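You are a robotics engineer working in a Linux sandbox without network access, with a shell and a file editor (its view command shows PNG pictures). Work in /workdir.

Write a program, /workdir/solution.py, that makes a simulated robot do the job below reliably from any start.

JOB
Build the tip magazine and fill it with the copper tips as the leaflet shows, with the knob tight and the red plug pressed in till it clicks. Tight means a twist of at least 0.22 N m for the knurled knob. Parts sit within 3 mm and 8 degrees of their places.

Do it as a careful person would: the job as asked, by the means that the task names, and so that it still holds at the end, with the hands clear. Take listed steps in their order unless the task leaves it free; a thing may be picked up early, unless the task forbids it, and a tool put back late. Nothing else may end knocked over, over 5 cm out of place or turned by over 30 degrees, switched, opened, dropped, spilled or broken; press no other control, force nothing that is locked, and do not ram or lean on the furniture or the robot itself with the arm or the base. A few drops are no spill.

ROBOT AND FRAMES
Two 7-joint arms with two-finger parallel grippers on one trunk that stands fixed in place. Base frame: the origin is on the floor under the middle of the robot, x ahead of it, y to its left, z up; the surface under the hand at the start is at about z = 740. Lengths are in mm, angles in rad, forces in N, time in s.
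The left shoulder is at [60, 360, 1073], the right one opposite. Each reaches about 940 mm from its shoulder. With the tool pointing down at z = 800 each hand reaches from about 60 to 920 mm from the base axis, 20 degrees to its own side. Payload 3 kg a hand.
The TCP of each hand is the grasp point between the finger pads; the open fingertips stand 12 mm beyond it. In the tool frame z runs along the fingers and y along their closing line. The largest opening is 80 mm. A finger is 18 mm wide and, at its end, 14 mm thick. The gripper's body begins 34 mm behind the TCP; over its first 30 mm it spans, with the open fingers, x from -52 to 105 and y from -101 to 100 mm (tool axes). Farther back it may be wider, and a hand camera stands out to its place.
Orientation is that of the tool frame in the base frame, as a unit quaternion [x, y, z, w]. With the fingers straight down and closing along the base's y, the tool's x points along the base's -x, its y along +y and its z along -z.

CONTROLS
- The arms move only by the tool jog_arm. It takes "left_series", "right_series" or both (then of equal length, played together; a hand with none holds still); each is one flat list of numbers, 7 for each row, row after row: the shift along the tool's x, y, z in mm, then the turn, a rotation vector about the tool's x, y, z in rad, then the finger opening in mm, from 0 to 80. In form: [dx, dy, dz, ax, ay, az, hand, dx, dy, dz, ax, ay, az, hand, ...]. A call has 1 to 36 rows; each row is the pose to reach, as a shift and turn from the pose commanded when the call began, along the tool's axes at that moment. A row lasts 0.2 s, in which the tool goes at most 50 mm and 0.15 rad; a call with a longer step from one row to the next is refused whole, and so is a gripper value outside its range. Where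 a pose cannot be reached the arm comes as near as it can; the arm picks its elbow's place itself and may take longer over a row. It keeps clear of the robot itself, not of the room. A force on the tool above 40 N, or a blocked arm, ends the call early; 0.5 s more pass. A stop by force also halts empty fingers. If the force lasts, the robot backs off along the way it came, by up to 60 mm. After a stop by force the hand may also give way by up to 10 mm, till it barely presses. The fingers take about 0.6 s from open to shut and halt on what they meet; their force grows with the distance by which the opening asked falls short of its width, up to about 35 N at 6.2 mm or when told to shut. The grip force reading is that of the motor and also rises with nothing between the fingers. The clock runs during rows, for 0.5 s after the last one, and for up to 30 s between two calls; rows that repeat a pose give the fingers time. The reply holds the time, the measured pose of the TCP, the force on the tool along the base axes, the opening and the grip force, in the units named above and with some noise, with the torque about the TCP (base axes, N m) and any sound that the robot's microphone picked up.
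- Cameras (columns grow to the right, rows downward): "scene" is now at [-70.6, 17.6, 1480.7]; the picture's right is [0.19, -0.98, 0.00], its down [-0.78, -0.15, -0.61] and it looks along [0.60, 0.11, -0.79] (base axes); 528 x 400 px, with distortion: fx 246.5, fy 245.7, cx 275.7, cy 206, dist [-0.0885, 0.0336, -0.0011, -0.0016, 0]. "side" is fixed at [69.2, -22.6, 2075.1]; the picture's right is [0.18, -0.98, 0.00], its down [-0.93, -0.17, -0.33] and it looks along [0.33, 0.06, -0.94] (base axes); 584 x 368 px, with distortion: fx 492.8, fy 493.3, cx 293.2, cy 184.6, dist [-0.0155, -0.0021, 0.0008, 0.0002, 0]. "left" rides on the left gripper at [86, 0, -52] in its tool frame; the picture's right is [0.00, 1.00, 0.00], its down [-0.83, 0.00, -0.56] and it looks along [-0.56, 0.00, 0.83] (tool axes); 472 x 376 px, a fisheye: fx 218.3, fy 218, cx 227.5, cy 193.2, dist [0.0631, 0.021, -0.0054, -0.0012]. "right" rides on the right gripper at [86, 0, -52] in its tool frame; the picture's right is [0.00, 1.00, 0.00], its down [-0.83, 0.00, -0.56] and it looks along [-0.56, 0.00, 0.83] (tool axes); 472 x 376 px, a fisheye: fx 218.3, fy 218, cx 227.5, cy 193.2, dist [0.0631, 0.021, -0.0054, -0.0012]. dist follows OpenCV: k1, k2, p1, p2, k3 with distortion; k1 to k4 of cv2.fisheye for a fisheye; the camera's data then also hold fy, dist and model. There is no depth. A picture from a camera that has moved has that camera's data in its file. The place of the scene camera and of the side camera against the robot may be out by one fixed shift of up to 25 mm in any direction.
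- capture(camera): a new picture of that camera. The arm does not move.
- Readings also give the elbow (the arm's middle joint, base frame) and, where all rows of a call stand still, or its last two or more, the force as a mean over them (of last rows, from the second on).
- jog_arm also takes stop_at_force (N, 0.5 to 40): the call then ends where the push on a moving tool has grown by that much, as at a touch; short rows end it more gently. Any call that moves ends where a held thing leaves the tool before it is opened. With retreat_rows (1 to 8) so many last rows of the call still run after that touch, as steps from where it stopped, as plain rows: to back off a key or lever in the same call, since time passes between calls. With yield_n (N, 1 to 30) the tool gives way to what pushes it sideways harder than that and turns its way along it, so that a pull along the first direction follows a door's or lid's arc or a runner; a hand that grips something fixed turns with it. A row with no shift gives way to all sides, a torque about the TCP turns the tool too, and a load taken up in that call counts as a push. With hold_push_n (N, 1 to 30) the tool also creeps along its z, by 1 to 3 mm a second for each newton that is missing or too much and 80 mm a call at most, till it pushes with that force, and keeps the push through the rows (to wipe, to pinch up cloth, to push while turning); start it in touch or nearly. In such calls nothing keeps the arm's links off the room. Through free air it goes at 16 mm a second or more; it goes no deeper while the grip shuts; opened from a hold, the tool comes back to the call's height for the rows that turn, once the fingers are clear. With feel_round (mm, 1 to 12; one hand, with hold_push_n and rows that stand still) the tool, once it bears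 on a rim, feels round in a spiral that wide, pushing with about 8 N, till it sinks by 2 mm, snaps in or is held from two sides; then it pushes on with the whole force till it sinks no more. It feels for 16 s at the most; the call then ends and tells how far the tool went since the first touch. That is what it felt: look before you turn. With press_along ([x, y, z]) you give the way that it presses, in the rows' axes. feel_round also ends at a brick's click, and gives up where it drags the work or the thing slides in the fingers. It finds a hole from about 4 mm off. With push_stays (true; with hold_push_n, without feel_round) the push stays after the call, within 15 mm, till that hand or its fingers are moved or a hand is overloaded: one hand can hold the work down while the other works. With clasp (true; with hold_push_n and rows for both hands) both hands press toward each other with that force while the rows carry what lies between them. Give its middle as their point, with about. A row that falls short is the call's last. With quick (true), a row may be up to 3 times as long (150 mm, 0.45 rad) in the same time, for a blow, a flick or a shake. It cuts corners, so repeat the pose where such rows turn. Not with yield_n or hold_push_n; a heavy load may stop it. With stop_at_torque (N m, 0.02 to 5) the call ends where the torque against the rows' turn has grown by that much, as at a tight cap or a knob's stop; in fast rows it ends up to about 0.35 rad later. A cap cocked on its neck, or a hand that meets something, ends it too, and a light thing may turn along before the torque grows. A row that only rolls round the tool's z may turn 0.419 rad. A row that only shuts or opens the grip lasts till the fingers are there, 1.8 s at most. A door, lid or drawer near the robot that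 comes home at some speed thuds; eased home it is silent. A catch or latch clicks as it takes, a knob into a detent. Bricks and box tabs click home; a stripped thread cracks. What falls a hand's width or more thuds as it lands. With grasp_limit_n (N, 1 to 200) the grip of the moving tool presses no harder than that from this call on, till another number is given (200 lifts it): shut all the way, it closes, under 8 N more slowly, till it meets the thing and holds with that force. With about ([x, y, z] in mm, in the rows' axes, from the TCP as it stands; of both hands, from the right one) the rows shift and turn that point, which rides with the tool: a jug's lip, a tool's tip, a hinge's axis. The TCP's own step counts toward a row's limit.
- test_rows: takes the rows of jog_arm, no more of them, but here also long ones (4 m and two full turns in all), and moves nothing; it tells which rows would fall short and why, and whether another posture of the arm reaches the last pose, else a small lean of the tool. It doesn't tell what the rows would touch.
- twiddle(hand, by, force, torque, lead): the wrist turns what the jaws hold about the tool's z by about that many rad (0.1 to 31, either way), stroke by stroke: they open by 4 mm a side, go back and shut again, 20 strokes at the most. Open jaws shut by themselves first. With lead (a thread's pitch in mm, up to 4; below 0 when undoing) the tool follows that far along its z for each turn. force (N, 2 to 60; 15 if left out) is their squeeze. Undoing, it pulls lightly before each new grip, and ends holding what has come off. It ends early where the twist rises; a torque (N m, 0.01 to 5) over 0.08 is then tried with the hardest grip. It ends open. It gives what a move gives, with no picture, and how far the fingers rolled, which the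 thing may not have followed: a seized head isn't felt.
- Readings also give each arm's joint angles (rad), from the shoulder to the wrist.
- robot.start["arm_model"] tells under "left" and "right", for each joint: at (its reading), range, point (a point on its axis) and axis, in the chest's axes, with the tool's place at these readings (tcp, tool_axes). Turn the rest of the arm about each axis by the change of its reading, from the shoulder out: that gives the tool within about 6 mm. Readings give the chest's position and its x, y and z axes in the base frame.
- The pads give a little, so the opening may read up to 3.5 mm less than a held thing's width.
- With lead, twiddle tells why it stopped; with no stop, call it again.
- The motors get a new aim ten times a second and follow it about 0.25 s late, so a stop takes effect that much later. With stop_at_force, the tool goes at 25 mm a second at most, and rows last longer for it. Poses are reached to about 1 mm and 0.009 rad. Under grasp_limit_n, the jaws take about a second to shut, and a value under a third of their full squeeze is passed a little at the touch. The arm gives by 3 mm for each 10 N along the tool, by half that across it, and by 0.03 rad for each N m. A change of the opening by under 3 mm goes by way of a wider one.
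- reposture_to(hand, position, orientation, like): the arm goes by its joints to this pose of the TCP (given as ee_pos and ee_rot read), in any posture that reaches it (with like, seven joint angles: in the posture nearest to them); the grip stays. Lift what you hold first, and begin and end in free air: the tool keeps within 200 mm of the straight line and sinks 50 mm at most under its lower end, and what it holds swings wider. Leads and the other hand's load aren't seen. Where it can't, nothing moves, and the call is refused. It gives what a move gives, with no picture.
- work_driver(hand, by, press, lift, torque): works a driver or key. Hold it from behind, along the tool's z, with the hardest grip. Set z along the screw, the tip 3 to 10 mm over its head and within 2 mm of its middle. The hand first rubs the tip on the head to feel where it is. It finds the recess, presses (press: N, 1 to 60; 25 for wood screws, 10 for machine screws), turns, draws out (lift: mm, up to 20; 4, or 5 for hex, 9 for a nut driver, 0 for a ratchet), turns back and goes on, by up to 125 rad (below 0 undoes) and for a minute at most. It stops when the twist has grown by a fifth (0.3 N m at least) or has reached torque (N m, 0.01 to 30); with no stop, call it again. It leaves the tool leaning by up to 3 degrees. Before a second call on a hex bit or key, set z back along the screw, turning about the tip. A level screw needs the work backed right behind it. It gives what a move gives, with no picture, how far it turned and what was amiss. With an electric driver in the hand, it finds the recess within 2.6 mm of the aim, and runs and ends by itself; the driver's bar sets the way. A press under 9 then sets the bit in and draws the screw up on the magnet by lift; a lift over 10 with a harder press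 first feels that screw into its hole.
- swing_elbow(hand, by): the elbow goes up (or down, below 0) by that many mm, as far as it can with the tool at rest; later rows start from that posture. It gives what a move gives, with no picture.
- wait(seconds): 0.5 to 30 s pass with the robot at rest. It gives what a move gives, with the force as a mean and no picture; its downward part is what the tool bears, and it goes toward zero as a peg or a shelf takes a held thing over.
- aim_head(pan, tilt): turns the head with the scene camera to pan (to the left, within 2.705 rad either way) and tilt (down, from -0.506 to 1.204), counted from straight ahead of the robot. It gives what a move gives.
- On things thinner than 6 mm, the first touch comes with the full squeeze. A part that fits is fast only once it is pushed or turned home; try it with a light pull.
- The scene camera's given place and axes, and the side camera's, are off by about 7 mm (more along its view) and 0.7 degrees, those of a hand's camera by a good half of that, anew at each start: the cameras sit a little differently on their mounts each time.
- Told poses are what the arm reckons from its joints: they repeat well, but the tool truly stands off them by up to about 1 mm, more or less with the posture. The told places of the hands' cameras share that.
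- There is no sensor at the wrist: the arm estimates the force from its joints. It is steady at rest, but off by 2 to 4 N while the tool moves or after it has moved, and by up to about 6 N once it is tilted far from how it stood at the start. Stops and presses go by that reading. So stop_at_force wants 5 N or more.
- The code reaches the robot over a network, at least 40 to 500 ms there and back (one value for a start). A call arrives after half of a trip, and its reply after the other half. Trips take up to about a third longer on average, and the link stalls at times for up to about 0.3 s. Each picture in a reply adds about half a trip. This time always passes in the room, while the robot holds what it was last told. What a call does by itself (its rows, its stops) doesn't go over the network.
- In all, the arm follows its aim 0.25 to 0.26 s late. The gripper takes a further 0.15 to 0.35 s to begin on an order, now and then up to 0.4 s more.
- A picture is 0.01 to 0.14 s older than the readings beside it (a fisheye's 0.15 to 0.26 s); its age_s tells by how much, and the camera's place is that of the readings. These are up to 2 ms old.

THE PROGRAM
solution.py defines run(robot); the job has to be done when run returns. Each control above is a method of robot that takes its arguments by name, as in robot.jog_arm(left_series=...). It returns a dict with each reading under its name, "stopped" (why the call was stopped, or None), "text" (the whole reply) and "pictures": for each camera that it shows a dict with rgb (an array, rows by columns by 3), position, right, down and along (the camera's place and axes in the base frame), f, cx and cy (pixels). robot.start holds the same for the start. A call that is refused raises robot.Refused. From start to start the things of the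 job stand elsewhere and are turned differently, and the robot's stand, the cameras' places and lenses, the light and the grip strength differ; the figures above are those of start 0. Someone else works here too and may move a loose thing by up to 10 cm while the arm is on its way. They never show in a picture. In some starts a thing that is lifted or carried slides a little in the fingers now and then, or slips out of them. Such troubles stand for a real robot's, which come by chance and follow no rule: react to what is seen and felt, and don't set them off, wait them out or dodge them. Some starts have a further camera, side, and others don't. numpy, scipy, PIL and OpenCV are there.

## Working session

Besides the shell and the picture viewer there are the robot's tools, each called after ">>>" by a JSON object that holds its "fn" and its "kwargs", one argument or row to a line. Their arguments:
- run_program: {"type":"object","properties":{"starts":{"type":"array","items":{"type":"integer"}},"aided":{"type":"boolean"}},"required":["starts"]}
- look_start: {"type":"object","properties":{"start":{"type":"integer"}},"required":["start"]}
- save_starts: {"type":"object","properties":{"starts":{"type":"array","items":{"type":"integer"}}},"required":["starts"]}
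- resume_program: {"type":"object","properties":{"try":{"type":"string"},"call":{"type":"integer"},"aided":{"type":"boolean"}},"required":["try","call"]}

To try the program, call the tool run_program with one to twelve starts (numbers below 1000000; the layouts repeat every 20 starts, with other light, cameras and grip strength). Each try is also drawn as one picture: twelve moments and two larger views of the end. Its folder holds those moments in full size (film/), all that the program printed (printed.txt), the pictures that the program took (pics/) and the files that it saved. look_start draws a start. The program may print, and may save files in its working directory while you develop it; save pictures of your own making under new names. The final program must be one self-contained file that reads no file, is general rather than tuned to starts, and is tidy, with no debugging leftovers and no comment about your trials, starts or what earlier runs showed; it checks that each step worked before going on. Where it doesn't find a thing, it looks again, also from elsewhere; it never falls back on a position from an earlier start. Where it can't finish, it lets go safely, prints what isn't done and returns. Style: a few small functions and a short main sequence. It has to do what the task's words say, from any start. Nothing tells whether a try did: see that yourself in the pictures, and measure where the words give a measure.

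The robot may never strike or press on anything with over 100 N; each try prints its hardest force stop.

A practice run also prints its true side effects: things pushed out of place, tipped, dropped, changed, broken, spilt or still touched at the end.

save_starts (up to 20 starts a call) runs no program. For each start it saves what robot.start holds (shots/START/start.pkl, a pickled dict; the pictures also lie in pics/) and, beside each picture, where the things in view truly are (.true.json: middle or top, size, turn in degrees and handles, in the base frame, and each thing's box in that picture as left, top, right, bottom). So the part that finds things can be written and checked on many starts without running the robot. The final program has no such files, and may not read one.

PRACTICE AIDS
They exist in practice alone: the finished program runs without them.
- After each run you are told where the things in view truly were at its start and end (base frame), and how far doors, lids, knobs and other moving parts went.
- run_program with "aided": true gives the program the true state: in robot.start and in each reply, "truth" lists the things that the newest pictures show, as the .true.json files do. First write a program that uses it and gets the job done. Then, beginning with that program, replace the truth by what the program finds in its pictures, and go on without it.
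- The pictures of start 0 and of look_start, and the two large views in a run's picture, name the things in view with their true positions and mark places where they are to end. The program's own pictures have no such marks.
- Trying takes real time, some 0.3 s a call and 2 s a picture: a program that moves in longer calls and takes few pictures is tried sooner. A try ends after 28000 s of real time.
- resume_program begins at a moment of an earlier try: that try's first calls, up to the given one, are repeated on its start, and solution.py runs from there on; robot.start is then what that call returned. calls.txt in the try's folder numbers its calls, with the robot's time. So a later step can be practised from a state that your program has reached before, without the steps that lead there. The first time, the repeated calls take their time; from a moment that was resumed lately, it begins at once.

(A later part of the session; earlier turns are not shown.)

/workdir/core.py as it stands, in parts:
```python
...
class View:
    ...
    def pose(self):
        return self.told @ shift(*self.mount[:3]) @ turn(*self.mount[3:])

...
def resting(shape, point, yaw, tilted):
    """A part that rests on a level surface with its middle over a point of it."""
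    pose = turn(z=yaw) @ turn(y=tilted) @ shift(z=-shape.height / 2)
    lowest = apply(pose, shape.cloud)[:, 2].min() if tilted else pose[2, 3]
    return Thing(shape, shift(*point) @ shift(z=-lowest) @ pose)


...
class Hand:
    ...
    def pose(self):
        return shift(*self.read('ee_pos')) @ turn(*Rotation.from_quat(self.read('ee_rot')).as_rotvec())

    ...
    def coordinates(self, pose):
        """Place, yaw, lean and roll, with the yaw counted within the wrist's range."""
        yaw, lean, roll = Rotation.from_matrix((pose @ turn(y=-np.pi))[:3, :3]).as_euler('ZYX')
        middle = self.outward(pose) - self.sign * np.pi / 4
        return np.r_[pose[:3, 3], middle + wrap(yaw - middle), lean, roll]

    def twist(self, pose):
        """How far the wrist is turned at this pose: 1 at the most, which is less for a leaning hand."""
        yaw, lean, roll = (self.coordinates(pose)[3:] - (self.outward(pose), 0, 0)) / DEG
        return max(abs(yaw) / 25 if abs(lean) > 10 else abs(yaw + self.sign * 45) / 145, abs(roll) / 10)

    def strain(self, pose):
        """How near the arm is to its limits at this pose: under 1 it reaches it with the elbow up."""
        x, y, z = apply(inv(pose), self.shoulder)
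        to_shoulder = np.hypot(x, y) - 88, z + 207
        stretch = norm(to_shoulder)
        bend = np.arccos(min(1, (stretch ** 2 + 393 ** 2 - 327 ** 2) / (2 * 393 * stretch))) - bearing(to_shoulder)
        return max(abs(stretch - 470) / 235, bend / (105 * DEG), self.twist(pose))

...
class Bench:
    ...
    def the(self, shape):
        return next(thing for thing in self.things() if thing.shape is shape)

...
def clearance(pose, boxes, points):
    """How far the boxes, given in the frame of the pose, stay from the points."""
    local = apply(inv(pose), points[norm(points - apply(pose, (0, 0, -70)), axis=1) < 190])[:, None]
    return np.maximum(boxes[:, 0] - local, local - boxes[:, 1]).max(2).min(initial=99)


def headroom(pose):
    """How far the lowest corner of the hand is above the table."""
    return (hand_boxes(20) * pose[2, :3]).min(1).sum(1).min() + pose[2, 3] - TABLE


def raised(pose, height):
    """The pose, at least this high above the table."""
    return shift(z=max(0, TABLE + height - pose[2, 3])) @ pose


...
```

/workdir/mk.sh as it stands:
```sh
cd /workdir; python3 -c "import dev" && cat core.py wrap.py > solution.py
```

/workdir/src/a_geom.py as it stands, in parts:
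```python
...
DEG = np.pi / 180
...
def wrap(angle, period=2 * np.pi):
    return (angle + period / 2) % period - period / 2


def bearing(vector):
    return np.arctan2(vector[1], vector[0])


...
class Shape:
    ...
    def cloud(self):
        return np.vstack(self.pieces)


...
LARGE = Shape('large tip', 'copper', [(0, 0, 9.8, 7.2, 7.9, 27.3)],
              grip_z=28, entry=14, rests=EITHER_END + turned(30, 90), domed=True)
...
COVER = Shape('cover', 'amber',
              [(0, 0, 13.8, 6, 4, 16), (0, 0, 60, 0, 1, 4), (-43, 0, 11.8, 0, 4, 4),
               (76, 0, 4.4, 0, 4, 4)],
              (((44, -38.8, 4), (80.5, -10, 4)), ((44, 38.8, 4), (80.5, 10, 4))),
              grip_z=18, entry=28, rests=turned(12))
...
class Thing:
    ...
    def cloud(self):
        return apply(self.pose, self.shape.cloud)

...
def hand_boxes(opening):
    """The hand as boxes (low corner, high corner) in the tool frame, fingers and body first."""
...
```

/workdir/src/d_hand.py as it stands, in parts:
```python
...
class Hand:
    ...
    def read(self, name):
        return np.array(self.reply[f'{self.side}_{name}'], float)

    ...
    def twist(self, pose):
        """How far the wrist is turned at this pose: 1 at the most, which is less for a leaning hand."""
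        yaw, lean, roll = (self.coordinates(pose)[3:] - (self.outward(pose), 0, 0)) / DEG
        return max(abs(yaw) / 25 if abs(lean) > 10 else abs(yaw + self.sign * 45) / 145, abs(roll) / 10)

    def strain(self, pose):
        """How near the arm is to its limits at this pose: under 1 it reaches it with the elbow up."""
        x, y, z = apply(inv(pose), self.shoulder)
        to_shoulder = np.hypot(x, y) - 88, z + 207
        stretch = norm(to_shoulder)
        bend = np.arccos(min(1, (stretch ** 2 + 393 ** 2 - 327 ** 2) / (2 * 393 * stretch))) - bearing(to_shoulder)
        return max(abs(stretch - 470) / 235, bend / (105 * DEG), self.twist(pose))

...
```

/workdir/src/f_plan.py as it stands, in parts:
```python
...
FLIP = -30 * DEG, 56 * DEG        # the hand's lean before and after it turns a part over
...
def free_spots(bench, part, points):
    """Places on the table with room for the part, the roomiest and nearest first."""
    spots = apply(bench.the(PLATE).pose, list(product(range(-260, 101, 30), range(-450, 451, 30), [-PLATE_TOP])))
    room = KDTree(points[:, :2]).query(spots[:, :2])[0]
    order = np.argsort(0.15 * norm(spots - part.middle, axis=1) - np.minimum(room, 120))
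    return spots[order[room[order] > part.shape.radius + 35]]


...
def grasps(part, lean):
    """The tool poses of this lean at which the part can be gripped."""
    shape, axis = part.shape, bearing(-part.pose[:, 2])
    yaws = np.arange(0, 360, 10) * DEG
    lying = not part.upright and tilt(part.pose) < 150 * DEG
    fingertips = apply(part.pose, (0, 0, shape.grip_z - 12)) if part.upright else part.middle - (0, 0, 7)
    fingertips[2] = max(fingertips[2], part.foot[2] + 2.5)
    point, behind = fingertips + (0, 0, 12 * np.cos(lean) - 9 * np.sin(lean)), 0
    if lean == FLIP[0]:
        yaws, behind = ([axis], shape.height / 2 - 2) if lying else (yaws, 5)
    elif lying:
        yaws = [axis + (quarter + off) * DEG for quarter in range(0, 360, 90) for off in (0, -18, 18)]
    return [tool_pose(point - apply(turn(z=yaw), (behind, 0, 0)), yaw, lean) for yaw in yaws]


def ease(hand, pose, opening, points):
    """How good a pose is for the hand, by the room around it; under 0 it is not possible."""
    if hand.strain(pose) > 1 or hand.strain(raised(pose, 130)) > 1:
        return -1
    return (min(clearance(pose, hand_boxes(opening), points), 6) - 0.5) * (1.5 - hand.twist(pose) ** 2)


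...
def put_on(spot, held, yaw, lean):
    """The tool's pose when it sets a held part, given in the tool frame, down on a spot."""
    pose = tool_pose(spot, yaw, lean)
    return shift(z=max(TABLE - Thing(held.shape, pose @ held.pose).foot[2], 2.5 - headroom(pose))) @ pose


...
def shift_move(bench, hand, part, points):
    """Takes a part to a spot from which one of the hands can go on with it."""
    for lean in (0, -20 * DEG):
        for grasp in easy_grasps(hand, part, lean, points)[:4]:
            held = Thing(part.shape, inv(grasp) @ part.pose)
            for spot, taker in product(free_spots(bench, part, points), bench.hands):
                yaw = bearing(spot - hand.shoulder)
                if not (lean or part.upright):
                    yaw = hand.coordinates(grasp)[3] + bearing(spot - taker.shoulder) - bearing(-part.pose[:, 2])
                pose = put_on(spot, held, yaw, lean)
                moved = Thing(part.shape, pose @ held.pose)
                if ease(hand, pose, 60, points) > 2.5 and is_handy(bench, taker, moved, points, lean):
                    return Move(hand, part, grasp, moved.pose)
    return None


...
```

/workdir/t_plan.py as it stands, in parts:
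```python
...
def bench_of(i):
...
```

```bash
cd /workdir; python3 - <<'E'
s=open('src/f_plan.py').read()
s=s.replace("9 * np.sin(lean)), 0\n","9 * np.sin(lean)), 0\n".replace("9 * np.sin(lean)), 0","9 * -abs(np.sin(lean))), -4 * (lean > 0)"))
s=s.replace("12 * np.cos(lean) - 9 * -abs(np.sin(lean))","12 * np.cos(lean) + 9 * abs(np.sin(lean))")
s=s.replace("for lean in (0, -20 * DEG):","for lean in (0, -20 * DEG, 46 * DEG):")
open('src/f_plan.py','w').write(s)
s=open('src/d_hand.py').read()
s=s.replace("        return max(abs(yaw) / 25 if abs(lean) > 10 else abs(yaw + self.sign * 45) / 145, abs(roll) / 10)","        return max(abs(yaw + self.sign * 45) / 145, abs(wrap(yaw, 180)) / 25 * (abs(lean) > 15), abs(roll) / 15)")
s=s.replace("abs(stretch - 470) / 235","abs(stretch - 475) / 235")
open('src/d_hand.py','w').write(s)
E
python3 t_plan.py 11; sh mk.sh
```

```text
11 seL | seL | seL | seL | shR seL | seL | seL | seL | seL | shR seL | FAIL | seL | FAIL | 7.8
```

>>> {"fn": "run_program", "kwargs": {
  "starts": [1,3,10,11,16,18],
  "aided": true
}}

```text
start 1: the program crashed; ended at 1017 s after 223 calls; force stops 0; side effects: none; picture: runs/009_start1/film.png
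truly, at the start (base frame, mm): bronze bush middle [648.0, 39.0, 758.0], turned 125.0 degrees; magazine drum middle [339.0, 289.0, 756.0], turned 150.0 degrees; large copper tip middle [395.0, 70.0, 753.0], turned -40.0 degrees; small copper tip middle [432.0, -169.0, 752.0], turned -104.0 degrees; large copper tip middle [537.0, 58.0, 750.0], turned 176.0 degrees; small copper tip middle [406.0, 122.0, 752.0], turned -118.0 degrees; large copper tip middle [688.0, -59.0, 753.0], turned -1.0 degrees; small copper tip middle [457.0, 183.0, 752.0], turned -141.0 degrees; large copper tip middle [627.0, -26.0, 753.0], turned -93.0 degrees; small copper tip middle [636.0, -175.0, 752.0], turned 17.0 degrees; amber magazine cover middle [592.0, 423.0, 748.0], turned 37.0 degrees; knurled knob middle [454.0, 30.0, 749.0], turned -14.0 degrees; dust plug middle [708.0, 76.0, 750.0], turned -20.0 degrees; leaflet middle [878.0, 212.0, 873.0], turned -80.0 degrees
truly, at the end (base frame, mm): bronze bush middle [578.0, 170.0, 772.0], turned 112.0 degrees; magazine drum middle [578.0, 171.0, 770.0], turned 91.0 degrees; large copper tip middle [536.0, 170.0, 772.0], turned 1.0 degrees; small copper tip middle [432.0, -169.0, 752.0], turned -104.0 degrees; large copper tip middle [537.0, 58.0, 750.0], turned 176.0 degrees; small copper tip middle [406.0, 122.0, 752.0], turned -118.0 degrees; large copper tip middle [679.0, -40.0, 750.0], turned -63.0 degrees; small copper tip middle [457.0, 183.0, 752.0], turned -141.0 degrees; large copper tip middle [579.0, 128.0, 772.0], turned -87.0 degrees; small copper tip middle [636.0, -175.0, 752.0], turned 17.0 degrees; amber magazine cover middle [592.0, 423.0, 748.0], turned 37.0 degrees; knurled knob middle [454.0, 30.0, 749.0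], turned -14.0 degrees; dust plug middle [708.0, 76.0, 750.0], turned -20.0 degrees; leaflet middle [878.0, 212.0, 873.0], turned -80.0 degrees; clipboard middle [888.0, -310.0, 749.0], turned -82.0 degrees
Traceback (most recent call last):
  File "solution.py", line 1205, in run
    _run(Proxy())
    ~~~~^^^^^^^^^
  File "solution.py", line 1175, in run
    mount(bench, shape)
    ~~~~~^^^^^^^^^^^^^^
  File "solution.py", line 1168, in mount
    raise Trouble(f'the {shape.name} could not be put in')
<run_path>.Trouble: the large tip could not be put in

start 3: the program crashed; ended at 1176 s after 246 calls; force stops 0; side effects: none; picture: runs/009_start3/film.png
truly, at the start (base frame, mm): bronze bush middle [712.0, 70.0, 758.0], turned 9.0 degrees; magazine drum middle [429.0, 218.0, 756.0], turned -43.0 degrees; large copper tip middle [658.0, -266.0, 753.0], turned 66.0 degrees; small copper tip middle [401.0, -277.0, 752.0], turned 70.0 degrees; large copper tip middle [599.0, 201.0, 753.0], turned -68.0 degrees; small copper tip middle [650.0, -79.0, 752.0], turned -107.0 degrees; large copper tip middle [350.0, 26.0, 753.0], turned 101.0 degrees; small copper tip middle [421.0, -182.0, 752.0], turned -61.0 degrees; large copper tip middle [460.0, -3.0, 753.0], turned 115.0 degrees; small copper tip middle [616.0, -31.0, 752.0], turned -114.0 degrees; amber magazine cover middle [700.0, 314.0, 748.0], turned -82.0 degrees; knurled knob middle [476.0, -340.0, 749.0], turned 125.0 degrees; dust plug middle [441.0, 71.0, 750.0], turned 73.0 degrees; leaflet middle [868.0, -18.0, 873.0], turned -89.0 degrees
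truly, at the end (base frame, mm): bronze bush middle [578.0, 70.0, 772.0], turned 4.0 degrees; magazine drum middle [578.0, 71.0, 770.0], turned -90.0 degrees; large copper tip middle [578.0, 114.0, 772.0], turned 105.0 degrees; small copper tip middle [401.0, -277.0, 752.0], turned 70.0 degrees; large copper tip middle [437.0, 190.0, 753.0], turned 141.0 degrees; small copper tip middle [650.0, -79.0, 752.0], turned -107.0 degrees; large copper tip middle [536.0, 71.0, 772.0], turned 143.0 degrees; small copper tip middle [421.0, -182.0, 752.0], turned -61.0 degrees; large copper tip middle [579.0, 28.0, 772.0], turned 109.0 degrees; small copper tip middle [616.0, -31.0, 752.0], turned -114.0 degrees; amber magazine cover middle [700.0, 314.0, 748.0], turned -82.0 degrees; knurled knob middle [476.0, -340.0, 749.0], turned 125.0 degrees; dust plug middle [441.0, 71.0, 750.0], turned 73.0 degrees
Traceback (most recent call last):
  File "solution.py", line 1205, in run
    _run(Proxy())
    ~~~~^^^^^^^^^
  File "solution.py", line 1175, in run
    mount(bench, shape)
    ~~~~~^^^^^^^^^^^^^^
  File "solution.py", line 1168, in mount
    raise Trouble(f'the {shape.name} could not be put in')
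<run_path>.Trouble: the large tip could not be put in

start 10: the program crashed; ended at 221 s after 98 calls; force stops 0; side effects: none; picture: runs/009_start10/film.png
truly, at the start (base frame, mm): bronze bush middle [569.0, 241.0, 758.0], turned -9.0 degrees; magazine drum middle [438.0, 273.0, 756.0], turned -5.0 degrees; large copper tip middle [474.0, -67.0, 753.0], turned -175.0 degrees; small copper tip middle [438.0, 109.0, 752.0], turned -33.0 degrees; large copper tip middle [715.0, -26.0, 753.0], turned -135.0 degrees; small copper tip middle [409.0, 14.0, 752.0], turned -108.0 degrees; large copper tip middle [577.0, -46.0, 750.0], turned -84.0 degrees; small copper tip middle [432.0, -185.0, 752.0], turned -124.0 degrees; large copper tip middle [630.0, -137.0, 753.0], turned 90.0 degrees; small copper tip middle [672.0, -141.0, 752.0], turned 62.0 degrees; amber magazine cover middle [583.0, 349.0, 748.0], turned -3.0 degrees; knurled knob middle [742.0, -199.0, 749.0], turned 146.0 degrees; dust plug middle [727.0, 113.0, 750.0], turned 174.0 degrees; leaflet middle [885.0, 94.0, 873.0], turned -94.0 degrees
truly, at the end (base frame, mm): bronze bush middle [578.0, 70.0, 772.0], turned -20.0 degrees; magazine drum middle [579.0, 70.0, 770.0], turned 0.0 degrees; large copper tip middle [579.0, 27.0, 772.0], turned 167.0 degrees; small copper tip middle [438.0, 109.0, 752.0], turned -33.0 degrees; large copper tip middle [579.0, 113.0, 772.0], turned -95.0 degrees; small copper tip middle [409.0, 14.0, 752.0], turned -108.0 degrees; large copper tip middle [577.0, -46.0, 750.0], turned -84.0 degrees; small copper tip middle [432.0, -185.0, 752.0], turned -124.0 degrees; large copper tip middle [536.0, 70.0, 772.0], turned 66.0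 degrees; small copper tip middle [672.0, -141.0, 752.0], turned 62.0 degrees; amber magazine cover middle [583.0, 349.0, 748.0], turned -3.0 degrees; knurled knob middle [742.0, -199.0, 749.0], turned 146.0 degrees; dust plug middle [727.0, 113.0, 750.0], turned 174.0 degrees; leaflet middle [885.0, 94.0, 873.0], turned -94.0 degrees
Traceback (most recent call last):
  File "solution.py", line 1205, in run
    _run(Proxy())
    ~~~~^^^^^^^^^
  File "solution.py", line 1175, in run
    mount(bench, shape)
    ~~~~~^^^^^^^^^^^^^^
  File "solution.py", line 1150, in mount
    raise Trouble(f'no {shape.name} can be taken')
<run_path>.Trouble: no large tip can be taken

start 11: the program crashed; ended at 51 s after 21 calls; force stops 0; side effects: none; picture: runs/009_start11/film.png
truly, at the start (base frame, mm): bronze bush middle [540.0, 264.0, 758.0], turned -100.0 degrees; magazine drum middle [645.0, 463.0, 756.0], turned -79.0 degrees; large copper tip middle [549.0, 204.0, 753.0], turned -163.0 degrees; small copper tip middle [734.0, 18.0, 752.0], turned -135.0 degrees; large copper tip middle [817.0, 241.0, 753.0], turned 77.0 degrees; small copper tip middle [575.0, 156.0, 752.0], turned 32.0 degrees; large copper tip middle [492.0, -21.0, 753.0], turned 177.0 degrees; small copper tip middle [723.0, -65.0, 752.0], turned -154.0 degrees; large copper tip middle [597.0, -228.0, 753.0], turned 155.0 degrees; small copper tip middle [773.0, -93.0, 752.0], turned 89.0 degrees; amber magazine cover middle [928.0, 423.0, 748.0], turned 125.0 degrees; knurled knob middle [682.0, 42.0, 749.0], turned 10.0 degrees; dust plug middle [722.0, -256.0, 750.0], turned 41.0 degrees
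truly, at the end (base frame, mm): bronze bush middle [540.0, 264.0, 758.0], turned -100.0 degrees; magazine drum middle [645.0, 463.0, 756.0], turned -79.0 degrees; large copper tip middle [549.0, 204.0, 753.0], turned -163.0 degrees; small copper tip middle [734.0, 18.0, 752.0], turned -135.0 degrees; large copper tip middle [817.0, 241.0, 753.0], turned 77.0 degrees; small copper tip middle [575.0, 156.0, 752.0], turned 32.0 degrees; large copper tip middle [492.0, -21.0, 753.0], turned 177.0 degrees; small copper tip middle [723.0, -65.0, 752.0], turned -154.0 degrees; large copper tip middle [597.0, -228.0, 753.0], turned 155.0 degrees; small copper tip middle [773.0, -93.0, 752.0], turned 89.0 degrees; amber magazine cover middle [928.0, 423.0, 748.0], turned 125.0 degrees; knurled knob middle [682.0, 42.0, 749.0], turned 10.0 degrees; dust plug middle [722.0, -256.0, 750.0], turned 41.0 degrees; leaflet middle [968.0, 89.0, 873.0], turned -98.0 degrees
Traceback (most recent call last):
  File "solution.py", line 1205, in run
    _run(Proxy())
    ~~~~^^^^^^^^^
  File "solution.py", line 1173, in run
    survey(bench)
    ~~~~~~^^^^^^^
  File "solution.py", line 840, in survey
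    views += [hand.look()] + calibrate(bench, hand)
                             ~~~~~~~~~^^^^^^^^^^^^^
  File "solution.py", line 819, in calibrate
    travel(bench, hand, tool_pose(apply(plate.pose, (0, 0, height)), yaw))
    ~~~~~~^^^^^^^^^^^^^^^^^^^^^^^^^^^^^^^^^^^^^^^^^^^^^^^^^^^^^^^^^^^^^^^^
  File "solution.py", line 749, in travel
    raise Trouble('the hand was stopped on its way')
<run_path>.Trouble: the hand was stopped on its way

start 16: the program crashed; ended at 882 s after 242 calls; force stops 0; side effects: none; picture: runs/009_start16/film.png
truly, at the start (base frame, mm): bronze bush middle [511.0, 328.0, 758.0], turned 151.0 degrees; magazine drum middle [412.0, 456.0, 756.0], turned 38.0 degrees; large copper tip middle [628.0, 27.0, 753.0], turned 35.0 degrees; small copper tip middle [389.0, 55.0, 752.0], turned 40.0 degrees; large copper tip middle [746.0, -97.0, 753.0], turned 74.0 degrees; small copper tip middle [727.0, 24.0, 752.0], turned 165.0 degrees; large copper tip middle [577.0, -188.0, 750.0], turned 56.0 degrees; small copper tip middle [423.0, 220.0, 752.0], turned 71.0 degrees; large copper tip middle [408.0, 175.0, 753.0], turned 21.0 degrees; small copper tip middle [412.0, -146.0, 752.0], turned -2.0 degrees; amber magazine cover middle [648.0, 382.0, 748.0], turned -30.0 degrees; knurled knob middle [407.0, -12.0, 749.0], turned -143.0 degrees; dust plug middle [478.0, -241.0, 750.0], turned -122.0 degrees; leaflet middle [862.0, 207.0, 873.0], turned -89.0 degrees
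truly, at the end (base frame, mm): bronze bush middle [578.0, 170.0, 772.0], turned 132.0 degrees; magazine drum middle [578.0, 170.0, 770.0], turned 0.0 degrees; large copper tip middle [578.0, 213.0, 772.0], turned 55.0 degrees; small copper tip middle [389.0, 55.0, 752.0], turned 40.0 degrees; large copper tip middle [578.0, 128.0, 772.0], turned 96.0 degrees; small copper tip middle [727.0, 24.0, 752.0], turned 165.0 degrees; large copper tip middle [647.0, -250.0, 750.0], turned 13.0 degrees; small copper tip middle [423.0, 220.0, 752.0], turned 71.0 degrees; large copper tip middle [536.0, 170.0, 772.0], turned 44.0 degrees; small copper tip middle [412.0, -146.0, 752.0], turned -2.0 degrees; amber magazine cover middle [648.0, 382.0, 748.0], turned -30.0 degrees; knurled knob middle [407.0, -12.0, 749.0], turned -143.0 degrees; dust plug middle [478.0, -241.0, 750.0], turned -122.0 degrees; clipboard middle [888.0, -310.0, 749.0], turned -82.0 degrees
Traceback (most recent call last):
  File "solution.py", line 1205, in run
    _run(Proxy())
    ~~~~^^^^^^^^^
  File "solution.py", line 1175, in run
    mount(bench, shape)
    ~~~~~^^^^^^^^^^^^^^
  File "solution.py", line 1168, in mount
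    raise Trouble(f'the {shape.name} could not be put in')
<run_path>.Trouble: the large tip could not be put in

start 18: the program crashed; ended at 222 s after 98 calls; force stops 0; side effects: none; picture: runs/009_start18/film.png
truly, at the start (base frame, mm): bronze bush middle [559.0, 219.0, 758.0], turned -162.0 degrees; magazine drum middle [445.0, 237.0, 756.0], turned 1.0 degrees; large copper tip middle [524.0, -90.0, 750.0], turned -170.0 degrees; small copper tip middle [684.0, -107.0, 752.0], turned 87.0 degrees; large copper tip middle [572.0, -394.0, 753.0], turned 39.0 degrees; small copper tip middle [635.0, -212.0, 752.0], turned 25.0 degrees; large copper tip middle [471.0, -65.0, 753.0], turned -74.0 degrees; small copper tip middle [444.0, -184.0, 752.0], turned -128.0 degrees; large copper tip middle [689.0, -275.0, 753.0], turned -39.0 degrees; small copper tip middle [473.0, -313.0, 752.0], turned 127.0 degrees; amber magazine cover middle [688.0, 274.0, 748.0], turned 1.0 degrees; knurled knob middle [376.0, 55.0, 749.0], turned 95.0 degrees; dust plug middle [554.0, 148.0, 750.0], turned 8.0 degrees; leaflet middle [868.0, 68.0, 873.0], turned -92.0 degrees
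truly, at the end (base frame, mm): bronze bush middle [578.0, 20.0, 772.0], turned 173.0 degrees; magazine drum middle [578.0, 21.0, 770.0], turned 1.0 degrees; large copper tip middle [524.0, -90.0, 750.0], turned -170.0 degrees; small copper tip middle [684.0, -107.0, 752.0], turned 87.0 degrees; large copper tip middle [536.0, 20.0, 772.0], turned 54.0 degrees; small copper tip middle [635.0, -212.0, 752.0], turned 25.0 degrees; large copper tip middle [579.0, -22.0, 772.0], turned -43.0 degrees; small copper tip middle [444.0, -184.0, 752.0], turned -128.0 degrees; large copper tip middle [578.0, 64.0, 772.0], turned -1.0 degrees; small copper tip middle [473.0, -313.0, 752.0], turned 127.0 degrees; amber magazine cover middle [688.0, 274.0, 748.0], turned 1.0 degrees; knurled knob middle [376.0, 55.0, 749.0], turned 95.0 degrees; dust plug middle [554.0, 148.0, 750.0], turned 8.0 degrees; leaflet middle [868.0, 68.0, 873.0], turned -92.0 degrees
Traceback (most recent call last):
  File "solution.py", line 1205, in run
    _run(Proxy())
    ~~~~^^^^^^^^^
  File "solution.py", line 1175, in run
    mount(bench, shape)
    ~~~~~^^^^^^^^^^^^^^
  File "solution.py", line 1150, in mount
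    raise Trouble(f'no {shape.name} can be taken')
<run_path>.Trouble: no large tip can be taken
```

```bash
cd /workdir; for s in 1 3 16; do echo == $s; awk '$1>78' runs/009_start$s/notes.txt | grep -v -E ' (base|shut|down) ' | cut -c1-150 | head -42; done; for s in 10 18; do grep -E 'found large|stock' runs/009_start$s/notes.txt; done
```

```text
== 1
79 low 0.84 [-0.07 -0.16  0.22]
82 held 0.8 [ 0.73  0.43 -0.22] [-0.35  1.35  0.05]
87 set 0.9 [ 0.17  0.58 -0.41]
87 plan seat_move right large tip q0.50 [687.7 -58.6 753.6] t0 -> [576.88 213.67 759.82]
89 hover large tip q0.73 [687.8 -58.7 753.6] t0
89 plan seat_move right large tip q0.50 [687.8 -58.7 753.6] t0 -> [576.88 213.67 759.82]
92 low 0.79 [-0.31 -0.15  0.6 ]
94 STOP stopped in row 17 (right hand): the held thing left the tool; the commanded pose is now the measured one
94 TROUBLE a part slipped out of the fingers
100 found large tip q0.72 [625.8   2.8 749.7] t90 b-116
100 stock (0,) []
100 plan shift_move left large tip q0.72 [625.8   2.8 749.7] t90 b-116 -> [686.49 -27.33 749.73]
103 hover large tip q0.83 [628.    1.  749.7] t90 b-116
103 plan shift_move left large tip q0.72 [628.    1.  749.7] t90 b-116 -> [686.49 -27.33 749.73]
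106 low 0.76 [-0.65  0.1   0.92]
109 held 0.8 [-0.01 -0.7  -0.25] [ 0.27  0.14 -0.23]
112 left large tip q0.00 [679.1 -39.4 750.9] t90 b-123
112 plan shift_move right large tip q0.00 [679.1 -39.4 749.7] t90 b-123 -> [688.68 -29.08 749.73]
115 hover large tip q0.60 [681.1 -38.5 749.7] t90 b-122
115 plan shift_move right large tip q0.00 [681.1 -38.5 749.7] t90 b-122 -> [688.68 -29.08 749.73]
118 low 0.75 [-1.24 -0.43  1.08]
121 held 0.45 [-0.48  0.61  3.  ] [ 0.45 10.85  3.94]
124 left large tip q0.00 [679.3 -37.9 750.5] t80 b-138
124 plan shift_move right large tip q0.00 [679.3 -37.9 749.7] t90 b-138 -> [691.21 -32.51 749.73]
126 hover large tip q0.64 [678.9 -39.4 749.7] t90 b-154
126 plan shift_move right large tip q0.00 [678.9 -39.4 749.7] t90 b-154 -> [691.21 -32.51 749.73]
129 low 0.72 [-0.88 -0.43  1.17]
132 held 0.8 [ 0.55  0.15 -0.25] [-0.13 -0.16 -0.85]
135 left large tip q0.00 [678.8 -38.9 751. ] t90 b-152
135 plan shift_move right large tip q0.00 [678.8 -38.9 749.7] t90 b-152 -> [691.21 -32.51 749.73]
137 hover large tip q0.56 [680.1 -38.3 749.7] t90 b-152
137 plan shift_move right large tip q0.00 [680.1 -38.3 749.7] t90 b-152 -> [691.21 -32.51 749.73]
140 low 0.75 [-0.77 -0.42  0.87]
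143 held 0.79 [ 0.29  0.4  -0.33] [-0.19 -0.04 -0.75]
146 left large tip q0.00 [678.5 -38.6 751.1] t90 b-152
146 plan shift_move right large tip q0.00 [678.5 -38.6 749.7] t90 b-152 -> [691.21 -32.51 749.73]
148 hover large tip q0.62 [680.  -38.1 749.7] t90 b-152
148 plan shift_move right large tip q0.00 [680.  -38.1 749.7] t90 b-152 -> [691.21 -32.51 749.73]
151 low 0.77 [-0.68 -0.64  0.91]
154 held 0.81 [ 0.62  0.21 -0.51] [-0.13 -0.17 -0.71]
157 left large tip q0.00 [678.8 -38.9 751. ] t90 b-152
157 plan shift_move right large tip q0.00 [678.8 -38.9 749.7] t90 b-152 -> [691.21 -32.51 749.73]
== 3
80 held 0.76 [ 0.63 -0.09 -0.5 ] [-0.4   1.09  0.04]
85 set 0.87 [ 0.77 -0.1  -0.38]
85 plan seat_move left large tip q0.49 [599.1 202.  753.6] t0 -> [578.51 113.79 759.94]
88 hover large tip q0.69 [598.2 202.4 753.6] t0
88 plan seat_move left large tip q0.49 [598.2 202.4 753.6] t0 -> [578.51 113.79 759.94]
91 low 0.8 [0.05 0.06 0.09]
93 STOP stopped in row 9 (left hand): the held thing left the tool; the commanded pose is now the measured one
93 TROUBLE a part slipped out of the fingers
99 found large tip q0.73 [538.3 184.4 753.7] t180 b-93
99 stock (0,) []
99 plan seat_move right large tip q0.60 [ 658.1 -265.   753.6] t0 -> [578.51 113.79 759.94]
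102 hover large tip q0.70 [ 658.5 -265.4  753.6] t0
102 plan seat_move right large tip q0.60 [ 658.5 -265.4  753.6] t0 -> [578.51 113.79 759.94]
105 low 0.79 [-0.16 -0.04  0.21]
108 held 0.76 [-0.14 -0.35 -0.22] [ 0.    0.64 -0.05]
113 set 0.83 [ 0.06  0.22 -0.2 ]
113 plan shift_move right large tip q0.73 [538.3 184.4 753.7] t180 b-93 -> [376.42 189.75 767.3 ]
115 hover large tip q0.76 [539.8 185.  753.7] t180 b-73
115 plan shift_move right large tip q0.73 [539.8 185.  753.7] t180 b-73 -> [376.42 189.75 767.3 ]
118 low 0.64 [-0.36 -0.92  0.85]
121 held 0.63 [ 1.41 -0.19 -1.11] [-0.08 -2.55  0.03]
122 STOP stopped in row 6 (right hand): the force on the tool changed by as much as was asked; the commanded pose now lies on the row's line, as far a
124 left large tip q0.00 [376.2 188.2 755.2] t177 b56
124 plan shift_move left large tip q0.00 [376.2 188.2 753.6] t180 b56 -> [436.42 190.16 767.3 ]
127 hover large tip q0.82 [374.9 190.7 753.7] t180 b71
127 plan shift_move left large tip q0.00 [374.9 190.7 753.7] t180 b71 -> [436.42 190.16 767.3 ]
130 low 0.79 [ 0.86 -0.41  0.85]
133 held 0.84 [0.88 0.38 0.33] [ 0.15  0.29 -0.03]
134 STOP stopped in row 5 (left hand): the force on the tool changed by as much as was asked; the commanded pose now lies on the row's line, as far al
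136 left large tip q0.00 [434.6 191.3 753.9] t180 b32
136 plan shift_move left large tip q0.00 [434.6 191.3 753.6] t180 b32 -> [436.42 190.16 767.3 ]
138 hover large tip q0.86 [433.8 191.5 753.6] t180 b-106
138 plan shift_move left large tip q0.00 [433.8 191.5 753.6] t180 b-106 -> [436.42 190.16 767.3 ]
141 low 0.75 [-0.19  0.22  0.38]
144 held 0.83 [-0.09  0.29 -0.17] [ 0.22 -1.64 -0.2 ]
145 STOP stopped in row 5 (left hand): the force on the tool changed by as much as was asked; the commanded pose now lies on the row's line, as far al
147 left large tip q0.00 [436.5 190.2 754.4] t178 b-33
147 plan shift_move left large tip q0.00 [436.5 190.2 753.6] t180 b-33 -> [436.42 190.16 767.3 ]
149 hover large tip q0.86 [436.6 189.9 753.6] t180 b-96
149 plan shift_move left large tip q0.00 [436.6 189.9 753.6] t180 b-96 -> [436.42 190.16 767.3 ]
152 low 0.81 [-0.25  0.34  0.5 ]
155 held 0.84 [0.23 0.19 0.5 ] [-0.03 -0.33  0.12]
== 16
79 held 0.75 [ 0.46 -0.67 -0.22] [-0.09  1.76  0.07]
84 set 0.93 [0.02 0.43 0.26]
84 plan seat_move left large tip q0.38 [627.6  28.3 753.6] t0 -> [577.65 212.32 759.65]
86 hover large tip q0.66 [627.6  26.8 753.6] t0
86 plan seat_move left large tip q0.38 [627.6  26.8 753.6] t0 -> [577.65 212.32 759.65]
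89 low 0.82 [-0.11  0.23  0.44]
92 held 0.76 [ 0.31 -0.44  0.01] [ 0.08  1.16 -0.06]
94 STOP stopped in row 7 (left hand): the force on the tool changed by as much as was asked; the commanded pose now lies on the row's line, as far alo
97 set 0.89 [-0.17  0.15  0.3 ]
97 plan seat_move right large tip q0.49 [747.2 -95.7 753.6] t0 -> [578.17 125.89 759.51]
100 hover large tip q0.68 [745.6 -96.4 753.6] t0
100 plan seat_move right large tip q0.49 [745.6 -96.4 753.6] t0 -> [578.17 125.89 759.51]
103 low 0.81 [-0.09 -0.35  0.6 ]
106 held 0.78 [ 0.19  0.35 -0.02] [0.1  1.3  0.07]
111 set 0.85 [ 0.14  0.23 -0.2 ]
111 plan shift_move right large tip q0.52 [ 578.2 -188.3  749.7] t90 b148 -> [ 653.14 -262.56  749.73]
113 hover large tip q0.82 [ 577.5 -187.2  749.7] t90 b-34
113 plan shift_move right large tip q0.52 [ 577.5 -187.2  749.7] t90 b-34 -> [ 640.09 -238.58  749.73]
115 STOP stopped in row 3 (right hand): the force on the tool changed by as much as was asked; the commanded pose now lies on the row's line, as far a
115 TROUBLE the fingers met something beside the large tip
121 found large tip q0.76 [ 576.3 -187.6  749.7] t90 b-33
121 stock (0,) []
121 plan shift_move right large tip q0.76 [ 576.3 -187.6  749.7] t90 b-33 -> [ 640.09 -238.58  749.73]
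123 hover large tip q0.75 [ 577.1 -187.6  749.7] t90 b-34
123 plan shift_move right large tip q0.76 [ 577.1 -187.6  749.7] t90 b-34 -> [ 640.09 -238.58  749.73]
126 low 0.62 [-0.61 -0.08  0.71]
129 held 0.83 [-0.06  1.42 -0.08] [-0.36 -0.49  0.94]
130 STOP stopped in row 5 (right hand): the force on the tool changed by as much as was asked; the commanded pose now lies on the row's line, as far a
132 left large tip q0.00 [ 646.5 -249.6  750.6] t90 b-62
132 plan shift_move right large tip q0.00 [ 646.5 -249.6  749.7] t90 b-62 -> [ 640.09 -238.58  749.73]
134 hover large tip q0.71 [ 648.  -249.8  749.7] t90 b-64
134 plan shift_move right large tip q0.00 [ 648.  -249.8  749.7] t90 b-64 -> [ 644.11 -237.15  749.73]
137 low 0.68 [-1.19 -0.09  0.51]
140 held 0.91 [ 0.12  0.76 -0.22] [-0.07  0.41  0.33]
143 left large tip q0.00 [ 646.8 -250.6  750.1] t90 b-79
143 plan shift_move right large tip q0.00 [ 646.8 -250.6  749.7] t90 b-79 -> [ 644.11 -237.15  749.73]
145 hover large tip q0.82 [ 647.7 -250.3  749.7] t90 b-79
145 plan shift_move right large tip q0.00 [ 647.7 -250.3  749.7] t90 b-79 -> [ 644.11 -237.15  749.73]
148 low 0.72 [-0.35  0.14  0.37]
151 held 0.89 [ 0.1   0.44 -0.07] [ 0.09  0.37 -0.64]
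154 left large tip q0.00 [ 646.4 -250.4  750.1] t90 b-79
154 plan shift_move right large tip q0.00 [ 646.4 -250.4  749.7] t90 b-79 -> [ 644.11 -237.15  749.73]
30 found large tip q0.68 [715.1 -25.2 753.6] t0
30 found large tip q0.65 [576.5 -46.  749.7] t90 b6
30 found large tip q0.63 [473.2 -67.6 753.6] t0
30 found large tip q0.53 [ 629.7 -136.9  753.6] t0
30 stock (0,) []
30 found large tip q0.62 [524.5 -90.7 749.7] t90 b100
30 found large tip q0.60 [472.4 -65.8 753.6] t0
30 found large tip q0.48 [ 574.7 -394.1  753.7] t0
30 found large tip q0.43 [ 692.1 -273.1  753.6] t0
30 stock (0,) []
```

```bash
cd /workdir; sed -n '/^def grasps/,/^def ease/p' src/f_plan.py; python3 - <<'E'
from t_plan import *
b=bench_of(11); c=b.the(COVER); h=b.hands[0]; pts=b.cloud(but=c)
print(c.pose[:3,3],h.shoulder)
for g in grasps(c,46*DEG):
    if h.twist(g)<1.1: print(h.coordinates(g)[:3],h.coordinates(g)[3]/DEG,h.twist(g),h.strain(g),h.strain(raised(g,130)),clearance(g,hand_boxes(36),pts),headroom(g))
b=bench_of(1); h=b.hands[0]
t=resting(LARGE,(660,560,740),bearing(h.shoulder-(660,560,0)),90*DEG); pts=b.cloud()
for g in grasps(t,FLIP[0]): print(h.coordinates(g),h.twist(g),h.strain(g),h.strain(raised(g,130)),clearance(g,hand_boxes(36),pts),headroom(g))
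held=Thing(LARGE,inv(g)@t.pose)
for spot in free_spots(b,t,pts)[:5]:
    g=put_on(spot,held,bearing(spot-h.shoulder),FLIP[1]);print(h.coordinates(g),h.twist(g),h.strain(g),h.strain(raised(g,130)),clearance(g,hand_boxes(36),pts),headroom(g),ease(h,g,60,pts))
E
```

```text
def grasps(part, lean):
    """The tool poses of this lean at which the part can be gripped."""
    shape, axis = part.shape, bearing(-part.pose[:, 2])
    yaws = np.arange(0, 360, 10) * DEG
    lying = not part.upright and tilt(part.pose) < 150 * DEG
    fingertips = apply(part.pose, (0, 0, shape.grip_z - 12)) if part.upright else part.middle - (0, 0, 7)
    fingertips[2] = max(fingertips[2], part.foot[2] + 2.5)
    point, behind = fingertips + (0, 0, 12 * np.cos(lean) + 9 * abs(np.sin(lean))), -4 * (lean > 0)
    if lean == FLIP[0]:
        yaws, behind = ([axis], shape.height / 2 - 2) if lying else (yaws, 5)
    elif lying:
        yaws = [axis + (quarter + off) * DEG for quarter in range(0, 360, 90) for off in (0, -18, 18)]
    return [tool_pose(point - apply(turn(z=yaw), (behind, 0, 0)), yaw, lean) for yaw in yaws]


def ease(hand, pose, opening, points):
[938.24 430.17 740.  ] [  59.9  359.9 1073.1]
[942.24 430.17 760.81] 6.3611093629270335e-15 0.2789418070019755 2.140687759227343 2.1164636432918624 15.169705454388065 6.0
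[942.18 430.86 760.81] 9.99999999999999 0.3475960656023152 2.1397740948391086 2.1154972721957943 20.924361423098418 6.0
[942.   431.54 760.81] 20.000000000000004 0.6142812409637805 2.1175861291755522 2.0920480719610515 27.737281497443718 6.0
[941.7  432.17 760.81] 29.999999999999996 1.0125879389739316 2.075076380421918 2.0472110678531563 40.874456884373785 6.0
[934.3  430.86 760.81] -189.99999999999997 1.0319987870165073 1.0319987870165073 1.0319987870165073 9.279251898911525 6.0
[934.24 430.17 760.81] -180.0 0.9627236087501009 0.984210066909806 0.9627236087501009 -1.8302945456119346 6.0
[934.3  429.48 760.81] -169.99999999999997 0.8934440051236622 0.9843117111104912 0.8934440051236622 -8.330238543682185 6.0
[934.48 428.8  760.81] -160.00000000000003 0.8241696485920141 0.9882509254371816 0.8754131989039499 -13.96292928830907 6.0
[934.78 428.17 760.81] -149.99999999999997 1.0215217470366644 1.0215217470366644 1.0215217470366644 -18.701641638244155 6.0
[942.   428.8  760.81] -20.000000000000007 0.9786546125423655 2.079450577697187 2.051819914443832 -12.249402791774784 6.0
[942.18 429.48 760.81] -10.000000000000007 0.5803569806120993 2.120287186283191 2.0949008143686987 0.9382254644509018 6.0
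[648.95 556.31 757.63   0.32  -0.52   0.  ] 0.3103448275862069 0.905329244903614 0.8003942912934716 23.701740673879215 2.7337359058710717
[647.   590.   765.92   0.37   0.98  -0.  ] 0.3103448275862069 1.2223252190041354 1.183490817640321 64.96613716828574 7.140767746270512 -1
[677.   590.   765.92   0.36   0.98   0.  ] 0.3103448275862069 1.3401712572333193 1.3027139441851456 72.31491471754202 7.140767746270512 -1
[647.   620.   765.92   0.42   0.98   0.  ] 0.3103448275862069 1.2709059318740585 1.232651374633689 99.0 7.140767746270512 -1
[677.   620.   765.92   0.4    0.98   0.  ] 0.3103448275862069 1.3867583498703382 1.3498187205858663 99.0 7.140767746270512 -1
[617.   590.   765.92   0.39   0.98   0.  ] 0.3103448275862069 1.1053848434545632 1.0650793779932932 60.858784568226724 7.140767746270512 -1
```

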